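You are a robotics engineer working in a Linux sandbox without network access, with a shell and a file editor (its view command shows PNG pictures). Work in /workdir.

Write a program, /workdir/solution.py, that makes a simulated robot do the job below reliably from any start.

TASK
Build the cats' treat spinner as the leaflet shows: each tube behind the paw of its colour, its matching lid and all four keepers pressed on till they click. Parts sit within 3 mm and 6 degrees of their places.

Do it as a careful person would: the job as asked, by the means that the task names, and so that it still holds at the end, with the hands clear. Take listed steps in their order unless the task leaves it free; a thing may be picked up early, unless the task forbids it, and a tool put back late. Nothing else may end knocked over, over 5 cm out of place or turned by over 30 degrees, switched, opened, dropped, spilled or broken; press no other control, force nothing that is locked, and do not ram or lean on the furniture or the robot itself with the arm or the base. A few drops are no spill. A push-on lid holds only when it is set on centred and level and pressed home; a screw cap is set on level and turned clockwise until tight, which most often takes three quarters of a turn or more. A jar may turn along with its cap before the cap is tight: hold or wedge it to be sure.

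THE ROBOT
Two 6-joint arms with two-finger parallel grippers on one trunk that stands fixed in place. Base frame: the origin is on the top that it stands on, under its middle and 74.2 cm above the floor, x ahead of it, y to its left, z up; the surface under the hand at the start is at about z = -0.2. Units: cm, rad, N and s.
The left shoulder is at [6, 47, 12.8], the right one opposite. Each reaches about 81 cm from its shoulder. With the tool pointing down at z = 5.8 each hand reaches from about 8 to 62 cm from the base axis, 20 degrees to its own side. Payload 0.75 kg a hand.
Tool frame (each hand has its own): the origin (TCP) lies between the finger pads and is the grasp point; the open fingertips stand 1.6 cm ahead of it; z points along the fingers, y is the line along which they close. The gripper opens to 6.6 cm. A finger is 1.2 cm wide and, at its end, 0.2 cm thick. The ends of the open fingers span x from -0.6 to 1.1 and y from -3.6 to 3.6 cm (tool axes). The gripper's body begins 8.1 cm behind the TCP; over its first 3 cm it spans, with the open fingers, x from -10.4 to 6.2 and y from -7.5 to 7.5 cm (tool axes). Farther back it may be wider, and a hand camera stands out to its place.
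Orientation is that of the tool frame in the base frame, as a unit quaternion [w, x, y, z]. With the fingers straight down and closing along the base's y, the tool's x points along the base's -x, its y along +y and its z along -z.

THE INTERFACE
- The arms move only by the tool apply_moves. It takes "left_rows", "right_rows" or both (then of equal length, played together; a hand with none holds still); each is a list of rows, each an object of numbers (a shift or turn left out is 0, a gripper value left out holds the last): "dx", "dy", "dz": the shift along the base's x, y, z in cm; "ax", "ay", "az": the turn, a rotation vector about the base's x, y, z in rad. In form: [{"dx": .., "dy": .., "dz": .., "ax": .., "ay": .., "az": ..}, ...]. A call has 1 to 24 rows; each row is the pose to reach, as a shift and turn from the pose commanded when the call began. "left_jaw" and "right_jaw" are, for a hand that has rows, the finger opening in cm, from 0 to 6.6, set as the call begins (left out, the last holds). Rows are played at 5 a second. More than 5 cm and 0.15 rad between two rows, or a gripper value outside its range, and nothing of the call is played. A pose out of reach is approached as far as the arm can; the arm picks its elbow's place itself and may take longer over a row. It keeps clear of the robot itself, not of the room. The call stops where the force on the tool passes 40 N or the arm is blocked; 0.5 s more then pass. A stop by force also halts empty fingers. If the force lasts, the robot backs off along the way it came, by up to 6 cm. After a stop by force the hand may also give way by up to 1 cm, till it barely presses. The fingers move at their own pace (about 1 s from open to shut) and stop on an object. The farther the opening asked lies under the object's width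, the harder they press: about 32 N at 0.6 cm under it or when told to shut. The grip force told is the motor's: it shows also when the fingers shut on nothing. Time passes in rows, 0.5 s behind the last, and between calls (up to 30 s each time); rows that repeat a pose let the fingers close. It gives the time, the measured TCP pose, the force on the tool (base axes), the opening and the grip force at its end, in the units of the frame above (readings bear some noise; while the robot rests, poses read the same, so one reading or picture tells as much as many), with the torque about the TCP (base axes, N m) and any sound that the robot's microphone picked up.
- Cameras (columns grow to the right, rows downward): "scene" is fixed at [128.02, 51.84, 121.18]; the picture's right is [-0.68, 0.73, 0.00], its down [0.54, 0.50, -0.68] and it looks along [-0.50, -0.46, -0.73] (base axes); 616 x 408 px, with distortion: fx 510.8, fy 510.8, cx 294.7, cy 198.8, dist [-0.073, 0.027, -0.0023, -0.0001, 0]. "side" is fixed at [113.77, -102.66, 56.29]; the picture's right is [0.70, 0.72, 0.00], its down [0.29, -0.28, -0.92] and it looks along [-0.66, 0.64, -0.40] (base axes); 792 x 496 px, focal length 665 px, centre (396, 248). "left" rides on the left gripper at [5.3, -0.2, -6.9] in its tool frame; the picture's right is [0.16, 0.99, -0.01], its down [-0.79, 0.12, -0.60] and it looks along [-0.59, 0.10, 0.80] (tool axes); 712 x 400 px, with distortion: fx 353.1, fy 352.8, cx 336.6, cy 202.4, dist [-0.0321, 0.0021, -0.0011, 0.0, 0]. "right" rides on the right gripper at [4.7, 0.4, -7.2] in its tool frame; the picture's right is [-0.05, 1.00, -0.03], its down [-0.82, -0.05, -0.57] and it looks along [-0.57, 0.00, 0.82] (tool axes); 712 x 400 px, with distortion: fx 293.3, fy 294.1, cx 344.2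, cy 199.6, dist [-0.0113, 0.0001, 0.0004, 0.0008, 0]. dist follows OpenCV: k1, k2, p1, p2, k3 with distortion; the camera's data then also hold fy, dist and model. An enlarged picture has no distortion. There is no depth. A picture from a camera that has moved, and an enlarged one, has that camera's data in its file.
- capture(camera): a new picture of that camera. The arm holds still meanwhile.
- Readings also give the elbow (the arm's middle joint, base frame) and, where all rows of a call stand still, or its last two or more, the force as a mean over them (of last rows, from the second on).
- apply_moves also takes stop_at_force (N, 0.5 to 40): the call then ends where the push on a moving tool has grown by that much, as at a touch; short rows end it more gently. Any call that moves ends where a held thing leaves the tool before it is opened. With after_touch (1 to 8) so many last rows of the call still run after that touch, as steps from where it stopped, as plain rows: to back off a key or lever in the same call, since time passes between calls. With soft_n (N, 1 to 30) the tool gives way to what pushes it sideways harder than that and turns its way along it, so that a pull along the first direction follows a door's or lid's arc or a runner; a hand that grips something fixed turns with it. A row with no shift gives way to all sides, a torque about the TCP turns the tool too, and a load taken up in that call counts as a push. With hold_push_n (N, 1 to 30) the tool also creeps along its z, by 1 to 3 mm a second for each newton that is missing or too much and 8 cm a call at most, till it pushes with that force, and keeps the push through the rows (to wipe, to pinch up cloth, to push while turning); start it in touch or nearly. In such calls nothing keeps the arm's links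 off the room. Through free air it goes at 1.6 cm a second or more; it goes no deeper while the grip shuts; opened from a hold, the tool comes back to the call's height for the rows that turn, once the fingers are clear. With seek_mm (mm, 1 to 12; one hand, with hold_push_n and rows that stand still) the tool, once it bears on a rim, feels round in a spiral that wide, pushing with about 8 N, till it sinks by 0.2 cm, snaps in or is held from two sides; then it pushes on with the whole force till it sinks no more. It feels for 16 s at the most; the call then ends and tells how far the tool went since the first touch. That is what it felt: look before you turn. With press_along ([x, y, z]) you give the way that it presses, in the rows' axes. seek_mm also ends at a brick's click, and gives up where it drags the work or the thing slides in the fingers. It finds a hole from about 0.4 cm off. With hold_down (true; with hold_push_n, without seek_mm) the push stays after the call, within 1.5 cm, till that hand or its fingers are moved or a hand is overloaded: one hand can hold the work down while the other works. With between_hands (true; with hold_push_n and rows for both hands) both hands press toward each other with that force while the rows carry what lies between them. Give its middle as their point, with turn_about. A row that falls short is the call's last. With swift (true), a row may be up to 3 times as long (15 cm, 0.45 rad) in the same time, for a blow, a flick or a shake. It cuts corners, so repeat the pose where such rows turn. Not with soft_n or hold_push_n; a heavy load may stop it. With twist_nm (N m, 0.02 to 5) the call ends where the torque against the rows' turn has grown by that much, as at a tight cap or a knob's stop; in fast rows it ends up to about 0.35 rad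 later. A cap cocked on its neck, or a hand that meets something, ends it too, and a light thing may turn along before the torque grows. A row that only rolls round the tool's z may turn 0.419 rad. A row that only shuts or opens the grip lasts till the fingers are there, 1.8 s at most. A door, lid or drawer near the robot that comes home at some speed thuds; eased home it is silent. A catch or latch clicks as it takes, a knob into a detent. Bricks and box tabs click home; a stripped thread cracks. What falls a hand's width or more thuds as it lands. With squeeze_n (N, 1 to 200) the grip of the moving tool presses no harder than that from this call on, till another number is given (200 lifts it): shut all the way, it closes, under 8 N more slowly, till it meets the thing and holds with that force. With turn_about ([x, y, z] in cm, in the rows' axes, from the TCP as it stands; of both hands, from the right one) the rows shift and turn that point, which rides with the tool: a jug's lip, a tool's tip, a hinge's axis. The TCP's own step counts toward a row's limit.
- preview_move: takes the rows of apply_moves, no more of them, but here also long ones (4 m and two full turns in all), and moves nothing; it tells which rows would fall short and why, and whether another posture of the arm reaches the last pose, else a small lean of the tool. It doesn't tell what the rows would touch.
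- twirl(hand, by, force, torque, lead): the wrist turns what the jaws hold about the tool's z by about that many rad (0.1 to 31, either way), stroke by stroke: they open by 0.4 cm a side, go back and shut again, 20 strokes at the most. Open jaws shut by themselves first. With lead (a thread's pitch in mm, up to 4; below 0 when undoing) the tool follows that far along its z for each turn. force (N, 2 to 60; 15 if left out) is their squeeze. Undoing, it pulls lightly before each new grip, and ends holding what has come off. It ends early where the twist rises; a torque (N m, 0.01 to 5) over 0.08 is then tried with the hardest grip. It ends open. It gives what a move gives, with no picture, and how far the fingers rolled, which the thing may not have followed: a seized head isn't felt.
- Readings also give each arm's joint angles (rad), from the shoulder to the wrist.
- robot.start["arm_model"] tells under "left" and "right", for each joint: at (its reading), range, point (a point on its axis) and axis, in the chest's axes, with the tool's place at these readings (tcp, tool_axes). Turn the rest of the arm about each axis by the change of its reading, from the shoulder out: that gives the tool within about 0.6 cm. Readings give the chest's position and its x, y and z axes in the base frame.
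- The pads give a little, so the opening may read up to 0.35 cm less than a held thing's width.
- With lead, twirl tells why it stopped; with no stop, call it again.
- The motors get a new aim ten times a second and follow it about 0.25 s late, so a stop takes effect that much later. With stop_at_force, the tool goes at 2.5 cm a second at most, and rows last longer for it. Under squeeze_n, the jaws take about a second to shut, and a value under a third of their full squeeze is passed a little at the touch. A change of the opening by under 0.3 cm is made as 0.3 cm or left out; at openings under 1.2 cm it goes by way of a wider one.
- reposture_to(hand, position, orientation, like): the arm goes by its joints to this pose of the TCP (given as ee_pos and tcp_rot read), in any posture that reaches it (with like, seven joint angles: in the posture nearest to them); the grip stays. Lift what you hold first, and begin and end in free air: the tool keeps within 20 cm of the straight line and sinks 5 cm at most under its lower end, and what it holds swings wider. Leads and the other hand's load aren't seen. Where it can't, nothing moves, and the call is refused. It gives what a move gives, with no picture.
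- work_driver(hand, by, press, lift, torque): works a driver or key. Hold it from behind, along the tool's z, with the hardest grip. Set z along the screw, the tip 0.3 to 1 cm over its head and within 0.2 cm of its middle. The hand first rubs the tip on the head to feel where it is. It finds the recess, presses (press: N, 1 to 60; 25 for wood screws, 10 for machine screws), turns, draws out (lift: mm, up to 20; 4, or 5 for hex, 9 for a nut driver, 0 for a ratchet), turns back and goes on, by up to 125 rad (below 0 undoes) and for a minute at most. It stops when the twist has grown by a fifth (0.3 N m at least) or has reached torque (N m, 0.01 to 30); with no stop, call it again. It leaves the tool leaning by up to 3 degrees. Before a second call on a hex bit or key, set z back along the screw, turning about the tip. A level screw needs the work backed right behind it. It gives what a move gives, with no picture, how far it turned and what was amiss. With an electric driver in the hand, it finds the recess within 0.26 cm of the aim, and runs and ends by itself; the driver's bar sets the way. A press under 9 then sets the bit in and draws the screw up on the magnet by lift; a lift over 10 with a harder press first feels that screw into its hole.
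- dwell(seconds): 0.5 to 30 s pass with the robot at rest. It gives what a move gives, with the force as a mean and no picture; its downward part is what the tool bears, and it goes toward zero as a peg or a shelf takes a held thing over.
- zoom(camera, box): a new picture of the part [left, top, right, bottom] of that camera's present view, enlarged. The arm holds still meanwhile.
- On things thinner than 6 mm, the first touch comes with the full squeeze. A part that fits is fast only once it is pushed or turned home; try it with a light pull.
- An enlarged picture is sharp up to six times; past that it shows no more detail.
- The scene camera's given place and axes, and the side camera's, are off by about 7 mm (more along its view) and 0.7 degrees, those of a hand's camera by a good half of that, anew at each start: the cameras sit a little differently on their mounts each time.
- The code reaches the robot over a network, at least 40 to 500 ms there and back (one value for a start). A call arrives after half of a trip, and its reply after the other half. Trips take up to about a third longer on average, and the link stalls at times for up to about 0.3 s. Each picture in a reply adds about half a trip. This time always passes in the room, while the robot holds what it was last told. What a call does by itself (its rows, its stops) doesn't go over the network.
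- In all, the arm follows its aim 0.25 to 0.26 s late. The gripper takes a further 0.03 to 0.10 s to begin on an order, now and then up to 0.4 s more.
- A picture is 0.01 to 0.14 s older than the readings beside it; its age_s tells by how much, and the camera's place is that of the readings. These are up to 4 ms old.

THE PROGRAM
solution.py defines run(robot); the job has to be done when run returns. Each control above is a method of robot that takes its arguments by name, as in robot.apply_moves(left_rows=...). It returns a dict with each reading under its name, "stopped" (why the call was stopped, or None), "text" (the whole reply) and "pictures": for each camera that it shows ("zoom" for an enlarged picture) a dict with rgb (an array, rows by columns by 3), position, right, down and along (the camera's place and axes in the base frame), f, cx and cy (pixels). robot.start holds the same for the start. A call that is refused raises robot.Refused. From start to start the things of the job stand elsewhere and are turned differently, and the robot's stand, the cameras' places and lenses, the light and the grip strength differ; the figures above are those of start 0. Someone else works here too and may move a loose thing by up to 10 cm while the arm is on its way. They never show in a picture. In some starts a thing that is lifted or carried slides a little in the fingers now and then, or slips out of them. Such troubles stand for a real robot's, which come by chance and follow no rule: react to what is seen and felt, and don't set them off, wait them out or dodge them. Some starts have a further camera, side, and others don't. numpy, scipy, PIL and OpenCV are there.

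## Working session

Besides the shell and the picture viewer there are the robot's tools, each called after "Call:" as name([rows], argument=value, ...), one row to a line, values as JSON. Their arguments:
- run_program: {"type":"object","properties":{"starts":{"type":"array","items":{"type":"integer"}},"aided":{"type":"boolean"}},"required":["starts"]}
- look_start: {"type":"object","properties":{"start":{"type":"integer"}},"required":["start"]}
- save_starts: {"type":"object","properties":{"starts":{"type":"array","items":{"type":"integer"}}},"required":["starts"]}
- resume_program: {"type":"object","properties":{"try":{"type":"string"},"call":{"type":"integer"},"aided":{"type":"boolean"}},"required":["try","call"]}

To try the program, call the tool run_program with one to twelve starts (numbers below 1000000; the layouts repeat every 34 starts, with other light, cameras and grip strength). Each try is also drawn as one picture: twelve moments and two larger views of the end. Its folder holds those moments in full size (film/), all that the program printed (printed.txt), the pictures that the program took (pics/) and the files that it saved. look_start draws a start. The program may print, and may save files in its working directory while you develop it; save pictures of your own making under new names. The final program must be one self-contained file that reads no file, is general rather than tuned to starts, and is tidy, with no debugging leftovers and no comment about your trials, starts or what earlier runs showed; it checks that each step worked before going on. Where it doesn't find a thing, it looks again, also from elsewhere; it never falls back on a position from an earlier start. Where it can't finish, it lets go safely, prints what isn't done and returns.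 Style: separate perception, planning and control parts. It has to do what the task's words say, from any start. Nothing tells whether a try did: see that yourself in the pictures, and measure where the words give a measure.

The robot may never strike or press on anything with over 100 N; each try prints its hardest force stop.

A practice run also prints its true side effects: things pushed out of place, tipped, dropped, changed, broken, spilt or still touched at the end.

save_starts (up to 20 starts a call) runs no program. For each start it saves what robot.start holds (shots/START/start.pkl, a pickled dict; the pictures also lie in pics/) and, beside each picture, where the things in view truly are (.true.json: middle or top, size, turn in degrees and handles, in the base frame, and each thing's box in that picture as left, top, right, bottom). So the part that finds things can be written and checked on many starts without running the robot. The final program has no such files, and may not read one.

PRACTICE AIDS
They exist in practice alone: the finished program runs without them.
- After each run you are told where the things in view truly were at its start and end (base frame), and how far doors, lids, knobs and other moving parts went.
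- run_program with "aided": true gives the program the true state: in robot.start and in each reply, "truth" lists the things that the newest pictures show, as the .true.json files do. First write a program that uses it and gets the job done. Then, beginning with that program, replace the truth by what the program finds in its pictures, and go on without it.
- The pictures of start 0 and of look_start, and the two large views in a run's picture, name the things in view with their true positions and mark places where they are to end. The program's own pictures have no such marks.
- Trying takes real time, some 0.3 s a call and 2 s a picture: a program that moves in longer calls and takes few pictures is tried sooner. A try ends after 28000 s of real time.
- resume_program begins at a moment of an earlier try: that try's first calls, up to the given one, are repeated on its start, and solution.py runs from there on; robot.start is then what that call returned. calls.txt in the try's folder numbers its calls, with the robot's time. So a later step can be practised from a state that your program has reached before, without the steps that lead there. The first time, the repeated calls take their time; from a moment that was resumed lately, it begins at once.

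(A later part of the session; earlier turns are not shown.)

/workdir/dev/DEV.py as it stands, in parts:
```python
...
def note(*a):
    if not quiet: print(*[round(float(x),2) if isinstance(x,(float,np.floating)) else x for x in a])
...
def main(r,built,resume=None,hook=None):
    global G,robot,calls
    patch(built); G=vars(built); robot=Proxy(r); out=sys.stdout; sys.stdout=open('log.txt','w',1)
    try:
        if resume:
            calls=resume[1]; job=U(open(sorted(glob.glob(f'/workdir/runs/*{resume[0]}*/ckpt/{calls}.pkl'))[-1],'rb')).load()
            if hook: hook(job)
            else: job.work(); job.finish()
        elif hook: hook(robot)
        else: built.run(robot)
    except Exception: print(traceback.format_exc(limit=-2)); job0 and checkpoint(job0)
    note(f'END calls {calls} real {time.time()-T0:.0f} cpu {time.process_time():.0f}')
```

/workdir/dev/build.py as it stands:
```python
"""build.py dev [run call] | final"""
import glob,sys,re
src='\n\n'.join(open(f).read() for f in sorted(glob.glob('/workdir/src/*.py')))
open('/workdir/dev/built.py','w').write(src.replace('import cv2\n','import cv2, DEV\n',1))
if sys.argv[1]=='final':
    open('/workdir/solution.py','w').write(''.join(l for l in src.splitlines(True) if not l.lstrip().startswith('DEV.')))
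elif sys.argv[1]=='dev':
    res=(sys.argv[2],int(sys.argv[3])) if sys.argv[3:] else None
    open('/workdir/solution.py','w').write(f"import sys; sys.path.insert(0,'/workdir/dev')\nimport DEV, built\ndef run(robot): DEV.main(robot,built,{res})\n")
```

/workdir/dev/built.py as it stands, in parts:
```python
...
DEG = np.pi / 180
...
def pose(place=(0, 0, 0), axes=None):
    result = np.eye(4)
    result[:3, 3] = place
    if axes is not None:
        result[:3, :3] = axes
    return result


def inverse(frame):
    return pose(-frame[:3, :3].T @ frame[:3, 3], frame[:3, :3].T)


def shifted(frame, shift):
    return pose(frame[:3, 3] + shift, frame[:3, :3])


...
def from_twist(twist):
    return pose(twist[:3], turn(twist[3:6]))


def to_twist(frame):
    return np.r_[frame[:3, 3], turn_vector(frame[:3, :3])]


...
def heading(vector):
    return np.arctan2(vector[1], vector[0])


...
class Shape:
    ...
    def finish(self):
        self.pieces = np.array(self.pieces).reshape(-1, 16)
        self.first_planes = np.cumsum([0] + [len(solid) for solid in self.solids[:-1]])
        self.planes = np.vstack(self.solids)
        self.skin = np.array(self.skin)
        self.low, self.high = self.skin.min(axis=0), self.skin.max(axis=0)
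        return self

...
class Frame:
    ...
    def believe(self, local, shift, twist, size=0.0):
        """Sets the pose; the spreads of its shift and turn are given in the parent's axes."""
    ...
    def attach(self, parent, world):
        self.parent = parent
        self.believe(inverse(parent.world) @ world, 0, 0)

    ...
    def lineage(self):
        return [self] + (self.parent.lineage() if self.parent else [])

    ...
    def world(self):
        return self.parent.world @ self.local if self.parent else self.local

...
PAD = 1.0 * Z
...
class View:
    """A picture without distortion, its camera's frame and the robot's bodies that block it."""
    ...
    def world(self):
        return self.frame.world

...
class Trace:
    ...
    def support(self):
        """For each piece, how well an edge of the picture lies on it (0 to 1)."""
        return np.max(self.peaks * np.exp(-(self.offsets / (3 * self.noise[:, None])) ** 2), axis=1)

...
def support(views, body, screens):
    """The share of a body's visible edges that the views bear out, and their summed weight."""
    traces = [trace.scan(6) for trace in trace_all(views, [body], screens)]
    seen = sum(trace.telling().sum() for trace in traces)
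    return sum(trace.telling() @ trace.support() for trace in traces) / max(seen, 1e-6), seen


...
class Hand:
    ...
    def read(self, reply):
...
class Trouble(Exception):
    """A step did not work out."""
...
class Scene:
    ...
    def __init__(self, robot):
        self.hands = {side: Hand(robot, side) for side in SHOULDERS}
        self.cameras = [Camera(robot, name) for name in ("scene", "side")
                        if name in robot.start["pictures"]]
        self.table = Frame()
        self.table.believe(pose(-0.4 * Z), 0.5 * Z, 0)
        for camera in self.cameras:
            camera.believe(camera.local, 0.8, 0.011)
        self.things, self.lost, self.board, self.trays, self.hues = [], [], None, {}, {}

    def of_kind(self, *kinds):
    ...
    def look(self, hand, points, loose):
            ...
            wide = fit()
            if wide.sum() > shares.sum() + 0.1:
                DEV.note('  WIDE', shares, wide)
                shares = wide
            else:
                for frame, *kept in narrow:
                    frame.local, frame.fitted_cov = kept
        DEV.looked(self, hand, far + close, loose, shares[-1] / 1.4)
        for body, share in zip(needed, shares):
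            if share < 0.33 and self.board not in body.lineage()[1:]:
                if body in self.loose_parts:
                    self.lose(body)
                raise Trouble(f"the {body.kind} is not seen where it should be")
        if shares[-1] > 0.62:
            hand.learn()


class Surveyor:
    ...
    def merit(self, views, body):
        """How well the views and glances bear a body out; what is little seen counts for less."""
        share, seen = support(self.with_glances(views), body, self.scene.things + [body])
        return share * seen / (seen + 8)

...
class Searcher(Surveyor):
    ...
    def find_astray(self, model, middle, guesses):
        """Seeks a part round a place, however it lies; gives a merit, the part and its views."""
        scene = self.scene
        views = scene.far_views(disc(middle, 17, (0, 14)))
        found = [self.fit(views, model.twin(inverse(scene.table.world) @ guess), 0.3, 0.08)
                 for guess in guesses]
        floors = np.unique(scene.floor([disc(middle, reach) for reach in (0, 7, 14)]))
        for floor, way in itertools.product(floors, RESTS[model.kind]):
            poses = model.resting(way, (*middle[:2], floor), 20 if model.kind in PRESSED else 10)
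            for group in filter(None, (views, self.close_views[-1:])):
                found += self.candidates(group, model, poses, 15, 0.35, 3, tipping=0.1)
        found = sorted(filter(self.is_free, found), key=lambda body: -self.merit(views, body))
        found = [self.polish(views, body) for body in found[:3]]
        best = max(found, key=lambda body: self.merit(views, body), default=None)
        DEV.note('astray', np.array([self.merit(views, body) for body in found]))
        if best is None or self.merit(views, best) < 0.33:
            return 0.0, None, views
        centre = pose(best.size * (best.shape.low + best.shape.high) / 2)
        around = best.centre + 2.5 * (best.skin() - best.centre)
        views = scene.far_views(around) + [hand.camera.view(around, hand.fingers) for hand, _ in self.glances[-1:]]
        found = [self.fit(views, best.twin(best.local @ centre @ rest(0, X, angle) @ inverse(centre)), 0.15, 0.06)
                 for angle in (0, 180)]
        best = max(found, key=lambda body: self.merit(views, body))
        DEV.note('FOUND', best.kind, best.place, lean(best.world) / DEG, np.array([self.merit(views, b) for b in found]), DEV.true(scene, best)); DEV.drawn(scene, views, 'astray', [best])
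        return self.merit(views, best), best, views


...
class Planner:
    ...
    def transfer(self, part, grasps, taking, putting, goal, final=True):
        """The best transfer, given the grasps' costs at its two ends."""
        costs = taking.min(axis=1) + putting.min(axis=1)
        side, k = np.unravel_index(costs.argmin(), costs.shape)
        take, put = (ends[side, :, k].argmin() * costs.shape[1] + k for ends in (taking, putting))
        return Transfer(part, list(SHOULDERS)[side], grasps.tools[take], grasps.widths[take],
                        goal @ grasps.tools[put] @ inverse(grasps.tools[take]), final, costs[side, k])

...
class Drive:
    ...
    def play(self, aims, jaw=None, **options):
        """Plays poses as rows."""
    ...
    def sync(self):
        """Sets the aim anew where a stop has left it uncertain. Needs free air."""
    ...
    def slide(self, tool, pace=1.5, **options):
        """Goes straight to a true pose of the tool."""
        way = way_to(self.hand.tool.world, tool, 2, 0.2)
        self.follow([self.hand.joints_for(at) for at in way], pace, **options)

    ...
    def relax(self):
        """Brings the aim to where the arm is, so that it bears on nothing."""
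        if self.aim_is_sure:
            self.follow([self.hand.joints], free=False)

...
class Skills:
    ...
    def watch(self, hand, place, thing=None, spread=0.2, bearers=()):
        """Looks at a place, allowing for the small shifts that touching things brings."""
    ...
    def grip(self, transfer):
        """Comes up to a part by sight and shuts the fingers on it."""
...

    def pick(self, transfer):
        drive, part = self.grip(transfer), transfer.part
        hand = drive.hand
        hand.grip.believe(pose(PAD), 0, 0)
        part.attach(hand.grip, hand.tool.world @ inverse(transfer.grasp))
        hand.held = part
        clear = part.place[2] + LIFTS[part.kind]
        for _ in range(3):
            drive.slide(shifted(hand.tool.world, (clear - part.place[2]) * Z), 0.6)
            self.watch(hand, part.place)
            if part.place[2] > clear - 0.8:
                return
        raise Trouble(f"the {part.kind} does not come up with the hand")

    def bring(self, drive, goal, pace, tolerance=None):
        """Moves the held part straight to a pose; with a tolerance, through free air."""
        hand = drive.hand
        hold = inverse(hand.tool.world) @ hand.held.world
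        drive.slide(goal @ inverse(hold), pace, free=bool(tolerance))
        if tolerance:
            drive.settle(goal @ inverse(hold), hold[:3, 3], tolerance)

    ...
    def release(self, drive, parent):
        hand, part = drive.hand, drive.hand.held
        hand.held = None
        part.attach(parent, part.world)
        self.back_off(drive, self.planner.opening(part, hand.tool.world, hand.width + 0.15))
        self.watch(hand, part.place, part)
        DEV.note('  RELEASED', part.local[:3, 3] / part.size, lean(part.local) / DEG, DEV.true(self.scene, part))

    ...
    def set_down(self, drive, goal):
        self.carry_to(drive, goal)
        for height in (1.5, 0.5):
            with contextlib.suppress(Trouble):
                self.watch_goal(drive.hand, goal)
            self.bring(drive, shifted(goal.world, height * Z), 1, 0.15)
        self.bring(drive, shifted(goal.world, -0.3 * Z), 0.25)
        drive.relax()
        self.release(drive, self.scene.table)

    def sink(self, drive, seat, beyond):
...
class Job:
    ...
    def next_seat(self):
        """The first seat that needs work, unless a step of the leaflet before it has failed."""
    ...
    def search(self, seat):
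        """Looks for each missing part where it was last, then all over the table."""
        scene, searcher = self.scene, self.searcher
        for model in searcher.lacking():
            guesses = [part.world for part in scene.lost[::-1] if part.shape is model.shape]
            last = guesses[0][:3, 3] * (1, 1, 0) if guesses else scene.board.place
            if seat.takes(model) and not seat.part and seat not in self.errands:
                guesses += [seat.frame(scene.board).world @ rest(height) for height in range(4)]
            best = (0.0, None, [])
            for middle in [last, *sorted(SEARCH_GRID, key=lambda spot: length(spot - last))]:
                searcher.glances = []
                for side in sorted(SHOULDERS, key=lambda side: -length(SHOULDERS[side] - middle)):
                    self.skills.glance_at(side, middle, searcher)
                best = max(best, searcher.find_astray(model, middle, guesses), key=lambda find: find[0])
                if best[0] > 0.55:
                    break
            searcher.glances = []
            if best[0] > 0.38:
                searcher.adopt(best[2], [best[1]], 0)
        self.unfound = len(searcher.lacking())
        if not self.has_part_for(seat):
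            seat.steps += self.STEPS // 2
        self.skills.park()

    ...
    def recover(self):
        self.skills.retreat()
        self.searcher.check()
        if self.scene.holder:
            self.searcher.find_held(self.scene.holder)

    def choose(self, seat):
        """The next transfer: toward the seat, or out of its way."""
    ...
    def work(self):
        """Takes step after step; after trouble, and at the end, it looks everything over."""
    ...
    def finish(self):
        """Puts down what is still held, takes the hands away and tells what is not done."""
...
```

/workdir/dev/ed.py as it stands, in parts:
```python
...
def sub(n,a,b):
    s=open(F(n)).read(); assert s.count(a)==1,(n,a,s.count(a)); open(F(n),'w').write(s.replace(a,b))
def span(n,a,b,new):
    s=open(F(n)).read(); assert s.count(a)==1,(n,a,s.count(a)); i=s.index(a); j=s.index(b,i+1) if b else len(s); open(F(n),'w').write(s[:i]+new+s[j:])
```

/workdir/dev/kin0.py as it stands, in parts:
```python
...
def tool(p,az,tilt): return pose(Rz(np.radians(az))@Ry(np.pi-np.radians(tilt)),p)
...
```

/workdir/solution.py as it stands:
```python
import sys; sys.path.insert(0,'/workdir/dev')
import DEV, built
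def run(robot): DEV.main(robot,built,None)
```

View /workdir/view/a.jpg

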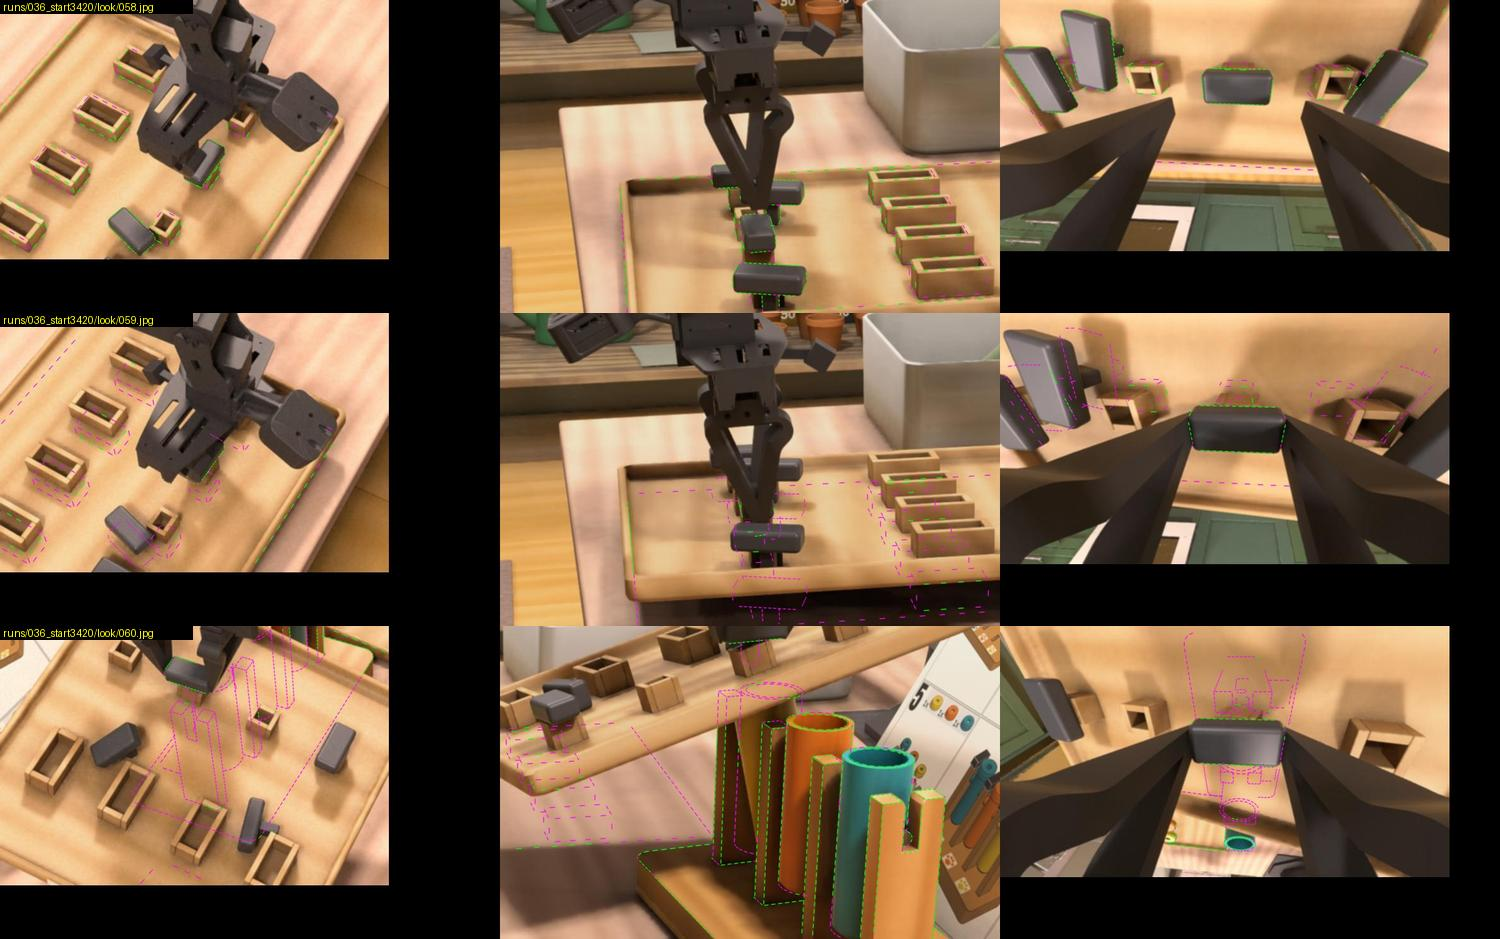

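```bash
cd /workdir/dev; ./x <<'E'
import re
DEV.quiet=True
rows=[]
built.View.__setstate__=lambda s,d:None
for d in sorted(glob.glob('/workdir/runs/03[26]_*')):
    L=open(d+'/log.txt').read().split('\n')
    for i,l in enumerate(L):
        if l.startswith('GRIP keeper'):
            looks=[(int(m.split()[1]),m) for m in L[i:i+14] if m.startswith('  look')][:3]
            if len(looks)<3: continue
            run=d.split('/')[-1]
            try:
                S,h,far,close,loose,tr=rec(run,looks[2][0])
                S1,h1,_,_,loose1,tr1=rec(run,looks[1][0])
            except Exception as e: print(e); continue
            k=h.held
            if not k: continue
            k1=loose1[-1]; tray=S.trays['right']
            own=tray.own(k1.place); inh=abs(own[0]-5.97)<.4 and min(abs(own[1]-np.array([-9.6,-3.2,3.2,9.6])))<.4
            if not inh: continue
            def tt(tr,k):
                c=[t for t in tr if t['name']=='black keeper']; return min(c,key=lambda t:np.linalg.norm(k.centre-t['centre']))['tilt'] if c else None
            z=tray.world[:3,:3].T@k1.world[:3,2]
            print(run[-4:],looks[2][0],l.split()[5][:4],l.split()[7],'y',round(own[1]),'lean',z[:2]*57,'true',tt(tr1,k1),tt(tr,k),re.search(r'tray \[[^]]*\]( moved \S+)?',looks[2][1]).group(0) if 'tray' in looks[2][1] else '')
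E
```

```text
3402 74 12.0 4.11 y 10 lean [ 0.12 -1.46] true 0 0 tray [0.56 0.52 0.69]
3402 88 0.0 4.11 y 3 lean [ 0.08 -0.78] true 0 0 tray [0.57 0.56 0.62]
3402 95 12.0 4.11 y -10 lean [ 0.04 -0.86] true 0 0 tray [0.57 0.59 0.58]
3404 109 33.0 4.39 y 10 lean [-0.5   0.09] true 0 0 tray [0.68 0.42 0.62] moved 0.12
3404 133 0.0 4.39 y -3 lean [-0.56 -0.12] true 0 0 tray [0.73 0.55 0.43]
3406 62 42.0 4.07 y 9 lean [-0.03 -0.14] true 0 0 tray [0.68 0.62 0.25]
3407 80 42.0 4.09 y -3 lean [ 0.01 -0.05] true 0 0 tray [0.58 0.59 0.46]
3407 87 24.0 4.09 y -10 lean [-0.07 -1.1 ] true 0 0 tray [0.61 0.61 0.44]
3407 94 33.0 4.09 y 10 lean [-0.06  0.43] true 0 0 tray [0.6  0.58 0.64]
3407 101 24.0 1.95 y 3 lean [-0.29 -0.01] true 0 0 tray [0.58 0.57 0.64]
3408 99 12.0 4.4 y 3 lean [ 0.12 -0.31] true 0 0 tray [0.54 0.56 0.36]
3408 106 0.0 4.4 y -10 lean [-0.31 -0.34] true 0 0 tray [0.6  0.61 0.41]
3410 103 24.0 3.88 y 10 lean [-0.03  0.35] true 0 0 tray [0.54 0.65 0.42]
3410 110 12.0 3.88 y 3 lean [-0.19 -0.05] true 0 0 tray [0.59 0.65 0.59]
3410 117 0.0 3.88 y -10 lean [-0.24  0.02] true 0 1 tray [0.68 0.59 0.42]
3410 124 0.0 3.88 y -3 lean [-0.31  0.07] true 0 0 tray [0.65 0.62 0.48]
3411 84 50.0 2.02 y 3 lean [ 0.08 -0.21] true 0 0 tray [0.65 0.53 0.62]
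3411 98 24.0 2.02 y -10 lean [-0.17 -0.88] true 0 1 tray [0.68 0.54 0.52]
3411 111 42.0 2.02 y 9 lean [ 0.07 -0.69] true 0 0 tray [0.7  0.51 0.56]
3417 88 24.0 4.12 y 10 lean [-0.21 -0.38] true 0 0 tray [0.43 0.6  0.66]
3417 95 12.0 4.12 y 3 lean [-0.15 -0.13] true 0 0 tray [0.46 0.61 0.54]
3417 102 0.0 4.12 y -10 lean [-0.4  -0.02] true 0 0 tray [0.71 0.69 0.45]
3417 109 0.0 4.12 y -3 lean [-0.16  0.96] true 0 0 tray [0.65 0.65 0.49]
3418 72 24.0 2.06 y -3 lean [0.41 0.74] true 0 0 tray [0.56 0.66 0.42]
3418 86 24.0 2.06 y 3 lean [-0.16 -0.62] true 0 2 tray [0.18 0.14 0.09] moved 0.16
3419 81 12.0 4.26 y 10 lean [-0.35 -0.54] true 0 1 tray [0.59 0.61 0.54]
3419 88 24.0 4.26 y 3 lean [-0.19 -0.12] true 0 0 tray [0.67 0.61 0.48] moved 0.21
3419 95 33.0 4.26 y -10 lean [ 0.04 -0.56] true 0 0 tray [0.71 0.7  0.57]
3420 59 0.0 4.24 y 3 lean [2.53 0.56] true 0 0 tray [0.17 0.22 0.09]
3421 74 33.0 4.05 y -10 lean [0.09 0.27] true 0 0 tray [0.63 0.42 0.65] moved 0.11
3421 81 12.0 4.05 y 3 lean [ 0.13 -0.78] true 0 0 tray [0.51 0.66 0.63]
3421 88 12.0 4.05 y -3 lean [ 0.23 -0.83] true 0 0 tray [0.52 0.56 0.53]
3422 109 42.0 4.14 y 9 lean [0.16 0.15] true 0 0 tray [0.6  0.43 0.39]
3422 116 24.0 4.14 y -10 lean [-0.04  0.56] true 0 0 tray [0.58 0.59 0.6 ]
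3422 123 0.0 4.14 y -3 lean [-0.15 -0.85] true 0 0 tray [0.56 0.54 0.42]
3422 130 0.0 4.14 y 3 lean [-0.04 -0.83] true 0 0 tray [0.56 0.5  0.47]
3423 69 42.0 3.97 y 10 lean [-0.21  0.47] true 0 0 tray [0.56 0.58 0.4 ]
3423 76 33.0 3.97 y 3 lean [-0.47  0.18] true 0 1 tray [0.64 0.54 0.41]
3423 83 12.0 1.89 y -3 lean [-0.34  0.26] true 0 0 tray [0.72 0.49 0.41]
3423 90 12.0 1.89 y -10 lean [-0.36  0.05] true 0 0 tray [0.85 0.5  0.63] moved 0.12
3424 74 12.0 4.06 y 10 lean [3.15 0.36] true 0 1 tray [0.15 0.15 0.17] moved 0.13
```

```bash
cd /workdir; for r in "3420 57 60" "3424 72 75" "3418 84 88"; do set -- $r; awk -v a="look $2 " -v b="look $3 " 'index($0,a){p=1} index($0,b){p=0} p' runs/036_start$1/log.txt | tr -s ' ' | grep -v 'route\|^plan\|ckpt' | cut -c1-150; echo; done; cd dev; ./x <<'E'
DEV.quiet=True
built.View.__setstate__=lambda s,d:None
for run,k in (('036_start3420',59),('036_start3424',74),('036_start3418',86),('036_start3417',88),('036_start3417',95),('036_start3419',81)):
    S,h,far,close,loose,tr=rec(run,k); t=S.trays['right']
    print(run,to_twist(inverse(t.world)@h.held.world)*[1,1,1,57,57,57], (inverse(t.world)@h.held.world)[:2,2]*57)
E
```

```text
 look 57 c408 t=535 own 0.78 tool [-0.08 0.05 -0.04] tray [0.62 0.57 0.42] moved 0.14 keeper [0.92 0.63 0.92]
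 look 58 c412 t=538 own 0.75 tool [0.07 0.02 0.04] tray [0.63 0.57 0.42] keeper [0.9 0.66 0.87]
 settle 0 [-0.03 -0.08 -0.09 -0.11 0.11 -0.11]
 settle 0 [-0.01 -0.04 0.03 0.17 -0.01 0.19]
 width 4.19 4.24 open 6.44
 look 59 c419 t=546 own 0.09 tool [0.02 0.04 0.03] tray [0.17 0.22 0.09] keeper [0.5 0.53 0.75]

 look 72 c486 t=682 own 0.71 tool [-0.07 0.07 -0.01] tray [0.59 0.72 0.26] keeper [0.97 0.56 0.98]
 look 73 c490 t=684 own 0.75 tool [ 0.21 -0.07 0.12] tray [0.54 0.73 0.37] keeper [0.97 0.53 0.98]
 settle 0 [-0.09 0.08 0.07 -0.15 -0.34 -0.08]
 settle 2 [-0.09 -0. -0.02 0.35 0.07 0.25]
 width 3.98 4.06 open 6.06
 look 74 c499 t=695 own 0.18 tool [-0.03 -0.03 -0.07] tray [0.15 0.15 0.17] moved 0.13 keeper [0.91 0.67 0.84]

 look 84 c597 t=682 own 0.70 tool [ 0.02 0.04 -0.04] tray [0.52 0.61 0.29] keeper [0.95 0.82 0.94]
 look 85 c601 t=684 own 0.75 tool [-0.02 0.01 -0.04] tray [0.5 0.6 0.37] keeper [0.95 0.79 0.96]
 settle 0 [ 0.03 -0.08 0.06 -0.05 -0.01 -0.01]
 settle 0 [-0.05 -0.02 -0.1 0.12 0.13 0.12]
 width 1.95 2.06 open 4.26
 look 86 c608 t=691 own 0.24 tool [ 0.02 0.02 -0.02] tray [0.18 0.14 0.09] moved 0.16 keeper [0.62 0.5 0.97]
 look 87 c612 t=694 own 0.22 tool [-0. 0. -0.03] tray [0.14 0.13 0.06] keeper [0.57 0.52 0.97]

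036_start3420 [ 5.88  3.36  5.07 -0.86  2.89 -0.32] [2.89 0.85]
036_start3424 [  5.6    9.34   5.25   5.19   0.66 178.51] [3.31 0.41]
036_start3418 [  6.03   3.13   5.33   1.13  -0.33 104.57] [ 0.6  -0.82]
036_start3417 [ 5.92  9.51  5.82  0.45 -0.83 89.68] [-0.24 -0.82]
036_start3417 [ 5.82  3.11  5.66 -0.26 -0.06 90.07] [-0.21  0.13]
036_start3419 [ 6.08  9.77  6.11 -0.63 -0.93 89.31] [-0.99 -0.19]
```

```bash
cd /workdir; ls -l --time-style=full-iso runs/036_*/log.txt | awk '{print $7,$9}'; ls runs/036_start3422 runs/036_start3420; python3 - <<'E'
import glob,re,numpy as np
R=[]
for d in sorted(glob.glob('/workdir/runs/03[246]_*')):
    L=open(d+'/log.txt').read().split('\n')
    for i,l in enumerate(L):
        if l.startswith('GRIP') and 'board' not in l:
            looks=[m for m in L[i:i+14] if m.startswith('  look')][:3]
            t=[re.search(r'tray \[([^]]*)\]',m) for m in looks]
            if len(t)==3 and t[1] and t[2]:
                a,b=[np.mean(list(map(float,x.group(1).split()))) for x in t[1:]]; R.append((round(b/a,2),round(a,2),round(b,2),d[-4:],l.split()[1],looks[2].split()[1]))
print(len(R)); [print(*r) for r in sorted(R)[:10]]
E
```

```text
18:30:44.086530884 runs/036_start3417/log.txt
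18:26:00.382517321 runs/036_start3418/log.txt
18:28:45.466525213 runs/036_start3419/log.txt
18:38:40.186553644 runs/036_start3420/log.txt
18:32:20.994535517 runs/036_start3421/log.txt
18:38:27.226553025 runs/036_start3422/log.txt
18:30:57.294531515 runs/036_start3423/log.txt
18:38:40.766553672 runs/036_start3424/log.txt
runs/036_start3420:
ckpt
log.txt
look
pics
printed.txt
rec
solution.py

runs/036_start3422:
ckpt
log.txt
look
pics
printed.txt
rec
solution.py
264
0.28 0.49 0.14 3418 keeper 86
0.29 0.55 0.16 3424 keeper 74
0.3 0.54 0.16 3420 keeper 59
0.52 0.8 0.42 3418 tube 41
0.69 0.85 0.58 3413 lid 22
0.78 0.68 0.54 3415 lid 22
0.78 0.86 0.66 3413 tube 10
0.79 0.38 0.3 3413 keeper 83
0.79 0.48 0.38 3414 tube 43
0.79 0.58 0.45 3406 upright 7
```

```bash
cd /workdir/dev; cat ed.py; python3 - <<'E'
from ed import *
sub(40,'''        self.things, self.lost, self.board, self.trays, self.hues = [], [], None, {}, {}
''','''        self.things, self.lost, self.board, self.trays = [], [], None, {}
        self.hues, self.shares = {}, {}
''')
sub(40,'''        for body, share in zip(needed, shares):
            if share < 0.33 and self.board not in body.lineage()[1:]:
''','''        self.shares |= {body: support(far + close, body, self.things)[0] for body in loose + held}
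        for body in needed:
            if self.shares[body] < 0.33 and self.board not in body.lineage()[1:]:
''')
span(70,'    def pick(self','    def bring(self','''    def lift(self, drive, height):
        """Lifts the held part to a height; tells whether the tray of holders has stayed down."""
        scene, hand, tray = self.scene, drive.hand, self.scene.trays["right"]
        before = scene.shares.get(tray, 0)
        drive.slide(shifted(hand.tool.world, (height - hand.held.place[2]) * Z), 0.6)
        self.watch(hand, hand.held.place)
        return scene.shares.get(tray, 0) >= 0.5 * before

    def pick(self, transfer):
        drive, part = self.grip(transfer), transfer.part
        hand, place = drive.hand, drive.hand.tool.world @ inverse(transfer.grasp)
        hand.grip.believe(pose(PAD), 0, 0)
        part.attach(hand.grip, place)
        hand.held = part
        clear = place[2, 3] + LIFTS[part.kind]
        for _ in range(3):
            if not self.lift(drive, clear):
                self.let_down(drive, place)
                raise Trouble(f"the {part.kind} sticks in its holder")
            if part.place[2] > clear - 0.8:
                return
        raise Trouble(f"the {part.kind} does not come up with the hand")

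''')
sub(70,'''        self.bring(drive, shifted(goal.world, -0.3 * Z), 0.25)
        drive.relax()
        self.release(drive, self.scene.table)
''','''        self.let_down(drive, goal.world)

    def let_down(self, drive, place):
        self.bring(drive, shifted(place, -0.3 * Z), 0.25)
        drive.relax()
        self.release(drive, self.scene.table)
''')
E
grep -n "ckpt" ../runs/036_start3420/log.txt | sed -n 17,22p; grep -n "ckpt" ../runs/036_start3424/log.txt | sed -n 22,27p; sed -i "s/cpu {time.process_time():.0f}'/cpu {time.process_time():.0f} MB {__import__(\"resource\").getrusage(0).ru_maxrss>>10}'/" DEV.py
```

```text
import glob
def F(n): return glob.glob(f'/workdir/src/{n}_*.py')[0]
def sub(n,a,b):
    s=open(F(n)).read(); assert s.count(a)==1,(n,a,s.count(a)); open(F(n),'w').write(s.replace(a,b))
def span(n,a,b,new):
    s=open(F(n)).read(); assert s.count(a)==1,(n,a,s.count(a)); i=s.index(a); j=s.index(b,i+1) if b else len(s); open(F(n),'w').write(s[:i]+new+s[j:])
173:== ckpt 240 t=316 real 384
190:== ckpt 262 t=340 real 414
201:== ckpt 281 t=368 real 442
220:== ckpt 311 t=407 real 489
230:== ckpt 328 t=427 real 510
250:== ckpt 356 t=463 real 555
235:== ckpt 331 t=455 real 535
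246:== ckpt 348 t=486 real 577
257:== ckpt 366 t=514 real 607
276:== ckpt 392 t=550 real 656
287:== ckpt 413 t=580 real 684
306:== ckpt 439 t=617 real 732
```

```bash
cd /workdir/dev; grep -B3 "look 57 " ../runs/036_start3420/log.txt | head -1;  grep -B5 "look 57 " ../runs/036_start3420/log.txt | grep ckpt; grep -B5 "look 72 " ../runs/036_start3424/log.txt | grep ckpt; sed -i "s/^            if hook: hook(job)/            job.scene.__dict__.setdefault('shares',{})\n            if hook: hook(job)/" DEV.py; grep -n shares DEV.py
```

```text
GRIP keeper dark right tilt 0.0 w 4.24 [-0.    0.    1.75] 0.06 True
== ckpt 402 t=524 real 633
== ckpt 480 t=670 real 797
72:            job.scene.__dict__.setdefault('shares',{})
```

```bash
cd /workdir/dev; python3 build.py dev 036_start3420 402
```

```text
(no output)
```

Call:
resume_program(try="036_start3420", call=402, aided=true)

```text
refused: try: one of 032_start3410, 032_start3404, 033_start3411, 034_start3413, 034_start3415, 034_start3416, 034_start3414, 036_start3418, 036_start3419, 036_start3417, 036_start3423, 036_start3421
```

```bash
cd /workdir; dev/sum
```

```text
036_start3417 s=.98 bR0 lL33> lR12 lL24> 
   [c136 l17] Trouble: the lid is not seen where it should be.
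   [c153 l17] FOUND lid [45.04 22.56 .29] .85 [.69 .48] TRUE err [.1 .02 .03] tilt 0 foot,top [.51 1.83]
   lL24> lR12!W28!W29 uR12 uR0 uR0 uR0 tL0> tR33 tR42 tL42 kR24p18 kR12p14 kR0p14 kR0p18 lR12p14 lR12p14 lL42p9 END calls 898 real 1372 cpu 241
036_start3418 
   [c0 l0] WEED upright [41.59 -32.09 .12] .39 23.2
   s=1.03 bL12 uR33 uR33!B17 uR33 uR24!B33!B35 tL42 tL33!B51 tL12 kR33p14 kR24p14 kR24p14 kR24p14 lL42!W97p14 lL33p9 lL12!W108p9 
   [c778 l112] follow tray [1.95 -.48 . . . .17] .55
   END calls 791 real 1086 cpu 152
036_start3419 s=1.01 bR12 lL12> lR12 uR0 uR0 uR12 uR24 tL42> tR33 tL33 tL24 kR0p18 kR12p18 kR24p14 kR33p14 lR12p18 lL33p9 lL33p14 END calls 826 real 1212 cpu 192
036_start3420 s=1.01 bR24 bR12 uR24 uR0 uR0 uR12 tL42 tL33 tL12!W54 kR0 
   [c419 l60] Trouble: the board is not seen where it should be.
   [c424 l60] follow board [. . . . . .] .5
   [c424 l60] follow tray [3.54 -.63 -. -. . .05] .14
   [c424 l60] GONE keeper [54.94 -44.52 1.73] .0
   [c424 l60] GONE keeper [56.74 -48.66 1.81] .0
   [c424 l60] GONE keeper [56.72 -27.06 1.79] .0
   [c424 l60] GONE tube [36.02 -14.11 11.18] .05
   [c424 l60] held .65 [.05 . -.03 .01 -.13 .]
   [c472 l63] FOUND keeper [66.58 -14.46 1.28] 86.53 [.7 .18] TRUE err [-.37 -.1 .01] tilt 87 foot,top [.29 2.84]
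   [c472 l64] FOUND keeper [57.09 -23.02 2.68] 40.35 [.7 .22] TRUE err [-.24 -.01 -.01] tilt 41 foot,top [.29 5.38]
   [c472 l65] FOUND keeper [19.29 -39.62 3.9] 16.08 [.16 .13] TRUE err [-33.43 -23.76 .28] tilt 4 foot,top [2.15 5.18]
   [c472 l66] FOUND keeper [61.94 -6.67 2.45] 8.18 [.69 .11] TRUE err [-.31 -.17 .02] tilt 6 foot,top [.88 4.21]
   [c472 l67] FOUND tube [35.95 -14.14 11.2] .64 [.6 .49] TRUE err [-.19 .07 -.08] tilt 0 foot,top [4.79 14.77]
   kR12 <578:.0 heard: thud, thud | stopped in row 11 (right hand): the held thing > 
   [c576 l71] Trouble: the keeper has slipped out of the fingers.
   <579:6 ..... RUE err [-8.4 -3.92 14.81] tilt 13 foot,top [2.45 6.26]
   [c594 l82] FOUND keeper [19.39 -39.65 3.83] 18.89 [.33 .11] TRUE err [-27.04 -25.88 -.39] tilt 13 foot,top [2.45 6.26]
   [c594 l83] FOUND keeper [18.89 41.46 3.22] 46.25 [.33 .19] TRUE err [-27.64 55.25 -.96] tilt 13 foot,top [2.45 6.26]
  
036_start3421 s=.96 bR12 lL24> lR12 uR24 uR12 uR12 uR0 tL33 tL42 tL12> tR33 kR33p14 kR12p18 kR12p14 kR0p18 lL33!W105!W106!W107!B107p14 lL42!W116!B116p14 lR12!W122p18 END calls 826 real 1438 cpu 204
036_start3422 s=.99 bR24 bR24 tL42> tR24 tL42> tR24 lL24> lR24 lL24> lR24 uR24 uR33 uR12!B75 uR0 tL42 tR24 tR0 kR42p18 kR24!W116p14 kR0p14 kR0!W130p18 lL42p14 lR24p14 lR0!W151p14 END calls 1009 real 1799 cpu 333
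036_start3423 s=.94 bR0 lL33> lR33 uR42 uR24 uR24 uR0 tL33 tL42 tL50 kR42p14 kR33p14 kR12p14 kR12!W90p14 lL33p14 lL42!B109p14 lR12p9 END calls 807 real 1346 cpu 179
036_start3424 s=.97 bR24 lL12> lR24 uR0 uR0 uR12 uR33 tL12> tR33 tL42 tL24 kR12 
   [c499 l75] Trouble: the board is not seen where it should be.
   [c504 l75] follow board [. . . . . .] .32
   [c504 l75] follow tray [-3.11 13.21 . . -. .58] .14
   [c504 l75] GONE upright [41.78 -20.29 .32] .05
   [c504 l75] GONE keeper [57.03 -49.89 1.68] .0
   [c504 l75] GONE keeper [56.88 -53.86 1.67] .0
   [c504 l75] GONE keeper [56.18 -44.83 1.61] .0
   [c504 l75] GONE tube [41.2 -16.86 10.6] .0
   [c504 l75] GONE lid [35.11 -29.93 -.46] .01
   [c504 l75] held .59 [.01 .01 -.06 -. -.09 -.]
  !W78 
   [c553 l78] FOUND upright [41.82 -20.25 14.31] 179.83 [.4 .43] TRUE err [-.04 .06 1.45] tilt 0 foot,top [.82 13.86]
   [c553 l79] FOUND upright [41.82 -20.23 14.41] 179.75 [.43 .44] TRUE err [-.04 .07 1.55] tilt 0 foot,top [.82 13.86]
   [c553 l80] FOUND upright [41.79 -20.41 2.12] 3.57 [.42 .42] TRUE err [.24 .17 1.73] tilt 0 foot,top [.82 13.86]
   [c553 l81] FOUND upright [41.81 -20.27 14.44] 179.58 [.43 .45] TRUE err [-.02 .02 1.58] tilt 0 foot,top [.82 13.86]
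   [c553 l82] FOUND upright [55.89 -51.29 3.46] 97.17 [.37 .37] TRUE err [7.85 -31.01 -3.94] tilt 0 foot,top [.82 13.86]
   [c553 l83] FOUND upright [ ..... .57] .69 [.41 .51] TRUE err [-.09 -. -.1] tilt 0 foot,top [4.83 14.78]
   [c553 l98] FOUND tube [41.13 -16.88 10.58] .67 [.51 .45] TRUE err [-.01 .07 -.09] tilt 0 foot,top [4.83 14.78]
   [c553 l99] FOUND tube [41.18 -16.92 10.58] .42 [.49 .41] TRUE err [.04 .01 -.09] tilt 0 foot,top [4.83 14.78]
  
```

```bash
cd /workdir/dev; grep -B5 "look 84 " ../runs/036_start3418/log.txt | grep ckpt; python3 build.py dev 036_start3418 $(grep -B5 "look 84 " ../runs/036_start3418/log.txt | grep ckpt | cut -d' ' -f3); cat hook.py | head -30
```

```text
== ckpt 593 t=677 real 821
import DEV
from built import *
def survey(robot):
    job=Job(robot); job.survey(); DEV.checkpoint(job)
    for p in job.scene.of_kind(*RESTS): DEV.note('part',p.kind,DEV.true(job.scene,p))
def lids(job):
    sk,scene=job.skills,job.scene; seat=job.next_seat(); tr=job.choose(seat); drive=sk.drives[tr.side]; hand=drive.hand; part=hand.held
    parent=seat.frame(scene.board).parent; goal=Frame(inverse(parent.world)@tr.goal,parent); depth=part.size*DEPTHS['lid']
    sk.carry_to(drive,goal); DEV.quiet=True; DEV.record=lambda *a:0
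    for name,way,ang in STRATS:
      for k,err in enumerate(ERRS):
        try: sk.hover(drive,goal,depth+.55)
        except Trouble as e: print(e)
        B=scene.board.world[:3,:3]; s0=goal.world; mouth=shifted(s0@pose(depth*Z),B@np.r_[err,0]); w=B@np.array(way)*(1 if k%2 else -1); hs=[]
        at=lambda a,h,t: moved(mouth,np.r_[a*w+h*Z,np.cross(Z,w)*t*DEG])
        if ang:
            sk.bring(drive,at(.45,.7,ang),.7,.15)
            for a,h,t in ((.45,.1,ang),(-.3,0,ang),(-.2,-.4,0),(0,-.55,0)):
                sk.bring(drive,at(a,h,t),.2); hs.append(B.T@(part.place-at(a,h,t)[:3,3]))
        else:
            sk.creep(drive,at(0,.3,0),3); sk.creep(drive,at(0,-.55,0))
        miss=sk.watch_goal(hand,goal)
        print(name,err,'IN ' if miss[2,3]<.6 and lean(miss)<5*DEG else 'out',B.T@goal.world[:3,:3]@miss[:3,3],round(lean(miss)/DEG),round(lean(goal.world)/DEG),*hs[:2],drive.clicks,DEV.count)
        sk.bring(drive,s0@pose((depth+.6)*Z),.5)
STRATS=[('y12',(0,1,0),12),('d12',(.5,.87,0),12),('y8',(0,1,0),8),('st',(0,0,0),0)]
ERRS=[(0,0),(0,0),(.2,0),(-.2,0),(0,.2),(0,-.2),(-.15,-.15),(.15,.15)]
def foreign(job):
    for d in job.skills.drives.values(): d.hand.read(DEV.robot.start); d.aim=d.hand.reading; d.aim_is_sure=False; d.clicked=False
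    job.planner.known_grasps={}
    job.recover(); job.work(); job.finish()
```

```bash
cd /workdir/dev; cat >> hook.py <<'E'
def stick(job):
    sk,scene=job.skills,job.scene; seat=job.next_seat(); tray=scene.trays['right']; rec=DEV.record; DEV.quiet=True; DEV.record=lambda *a:0
    P={'none':(0,0,0,0,0,0),'yaw+':(0,0,0,0,0,.2),'yaw-':(0,0,0,0,0,-.2),'x':(0,0,0,.07,0,0),'y':(0,0,0,0,.07,0),'-y':(0,0,0,0,-.07,0),'dx':(.35,0,0,0,0,0),'dy':(0,.35,0,0,0,0)}
    for sq in (200,2):
      for name,p in [('none',P['none'])]+list(P.items()):
        try:
            tr=job.choose(seat); part=tr.part; tr.grasp=from_twist(np.array(p,float))@tr.grasp
            d=sk.drives[tr.side]; d.sync(); d.play([d.aim],squeeze_n=sq)
            drive=sk.grip(tr); hand=drive.hand; place=hand.tool.world@inverse(tr.grasp)
            yaw=heading((inverse(tray.world)@part.world)[:,0])/DEG
            hand.grip.believe(pose(PAD),0,0); part.attach(hand.grip,place); hand.held=part
            b=scene.shares[tray]; ok=sk.lift(drive,place[2,3]+1.1); a=scene.shares[tray]
            print(sq,name,'w',round(tr.width,1),'y',round(tray.own(part.place)[1]),'yaw',round(yaw),ok,round(a/b,2),'F',drive.reply['right_grasp_force'],'up',round(part.place[2]-place[2,3],2),[(t['tilt']) for t in DEV.truth if 'tray' in t['name']],DEV.count)
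            sk.let_down(drive,place)
        except Trouble as e:
            print('T',e); job.recover()
    d.play([d.aim],squeeze_n=200)
    DEV.quiet=False; DEV.record=rec; job.work(); job.finish()
E
./mk 036_start3418 593 stick
```

```text
(no output)
```

Call:
resume_program(try="036_start3418", call=593, aided=true)

```text
start 3418: the program ran to its end; ended at 824 s after 173 calls; force stops 0; side effects: none; picture: runs/037_start3418/film.png
truly, at the start (base frame, cm): spinner board middle [46.1, -4.0, 0.8], turned 176.0 degrees; slotted upright middle [41.9, -46.0, 6.7], turned -90.0 degrees; slotted upright middle [41.9, -39.4, 6.7], turned -90.0 degrees; slotted upright middle [41.9, -32.8, 6.7], turned -90.0 degrees; slotted upright middle [42.0, -26.2, 6.7], turned -90.0 degrees; treat tube middle [41.1, 16.5, 5.2], turned -131.0 degrees; treat tube middle [39.6, 36.0, 5.2], turned -36.0 degrees; treat tube middle [44.8, 27.2, 5.2], turned -63.0 degrees; black keeper middle [51.8, -46.2, 1.5], turned -18.0 degrees; black keeper middle [53.8, -39.4, 1.6], turned 90.0 degrees; black keeper middle [53.8, -32.8, 1.6], turned 105.0 degrees; black keeper middle [54.1, -28.3, 1.5], turned -87.0 degrees; tube lid middle [51.5, 36.3, 0.7], turned 53.0 degrees; tube lid middle [53.2, 18.2, 0.7], turned 127.0 degrees; tube lid middle [51.5, 27.5, 0.7], turned 122.0 degrees; treat spinner tray middle [47.6, -36.1, 0.7], turned 90.0 degrees
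truly, at the end (base frame, cm): spinner board middle [45.0, -0.8, 0.8], turned 151.0 degrees; slotted upright middle [35.4, 4.6, 7.0], turned -29.0 degrees; slotted upright middle [41.8, 0.9, 7.0], turned -29.0 degrees; slotted upright middle [48.2, -2.6, 7.0], turned -29.0 degrees; slotted upright middle [54.4, -6.0, 7.0], turned -29.0 degrees; treat tube middle [51.3, -4.3, 9.6], turned -29.0 degrees; treat tube middle [45.1, -0.9, 9.6], turned -29.0 degrees; treat tube middle [38.4, 2.8, 9.6], turned -30.0 degrees; black keeper middle [54.4, -6.0, 13.6], turned 150.0 degrees; black keeper middle [48.2, -2.6, 13.6], turned 151.0 degrees; black keeper middle [54.2, -32.8, 1.6], turned 99.0 degrees; black keeper middle [41.8, 0.9, 13.6], turned -30.0 degrees; tube lid middle [51.5, 36.3, 0.7], turned 53.0 degrees; tube lid middle [53.2, 18.2, 0.7], turned 127.0 degrees; tube lid middle [51.5, 27.5, 0.7], turned 122.0 degrees; green shorts middle [24.5, -66.5, 3.2], its own corners (two of the hem, then the upper outer ends) [[20.6, -71.4, 0.0], [31.6, -69.3, 0.0], [33.3, -71.6, 2.5], [20.4, -75.2, 0.2]], the middle of its top edge [33.0, -67.3, 4.4], 18% lying open
```

```bash
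cd /workdir; head -22 runs/037*/log.txt | cut -c1-150
```

```text
200 none w 2.1 y 3 yaw 105 True 1.05 F 33.2 up 1.18 [0] 3
200 none w 2.1 y 3 yaw 104 True 1.13 F 33.0 up 0.94 [0] 7
200 yaw+ w 2.1 y 3 yaw 104 False 0.36 F 33.2 up 0.37 [1] 11
200 yaw- w 2.1 y 3 yaw 106 True 2.67 F 33.3 up 1.33 [0] 15
200 x w 2.1 y 3 yaw 97 True 1.03 F 32.5 up 1.35 [0] 19
200 y w 2.1 y 3 yaw 97 True 1.03 F 32.8 up 1.17 [0] 23
200 -y w 2.1 y 3 yaw 96 True 0.99 F 0.1 up -0.08 [0] 27
T the keeper has slipped out of the fingers
Traceback (most recent call last):
  File "/workdir/dev/hook.py", line 55, in stick
    tr=job.choose(seat); part=tr.part; tr.grasp=from_twist(np.array(p,float))@tr.grasp
  File "/workdir/dev/built.py", line 2594, in choose
    direct = seat.takes(parts[0]) and (self.fumbles < 2 or not scene.holder)
                        ~~~~~^^^
IndexError: list index out of range
```

```bash
cd /workdir/dev; python3 - <<'E'
from ed import *
sub(40,'''        best = max(found, key=lambda body: self.merit(views, body))
        DEV.note('FOUND\'''','''        best = max(found, key=lambda body: self.merit(views, body) + 0.02 * body.world[2, 2])
        DEV.note('FOUND\'''')
sub(80,'best[0] > 0.38','best[0] > 0.43')
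E
python3 build.py dev; (for i in $(seq 240); do echo $(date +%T) $(free -m | awk '/Mem/{print $3}'); sleep 10; done > /tmp/mem.txt &) ; echo ok
```

```text
ok
```

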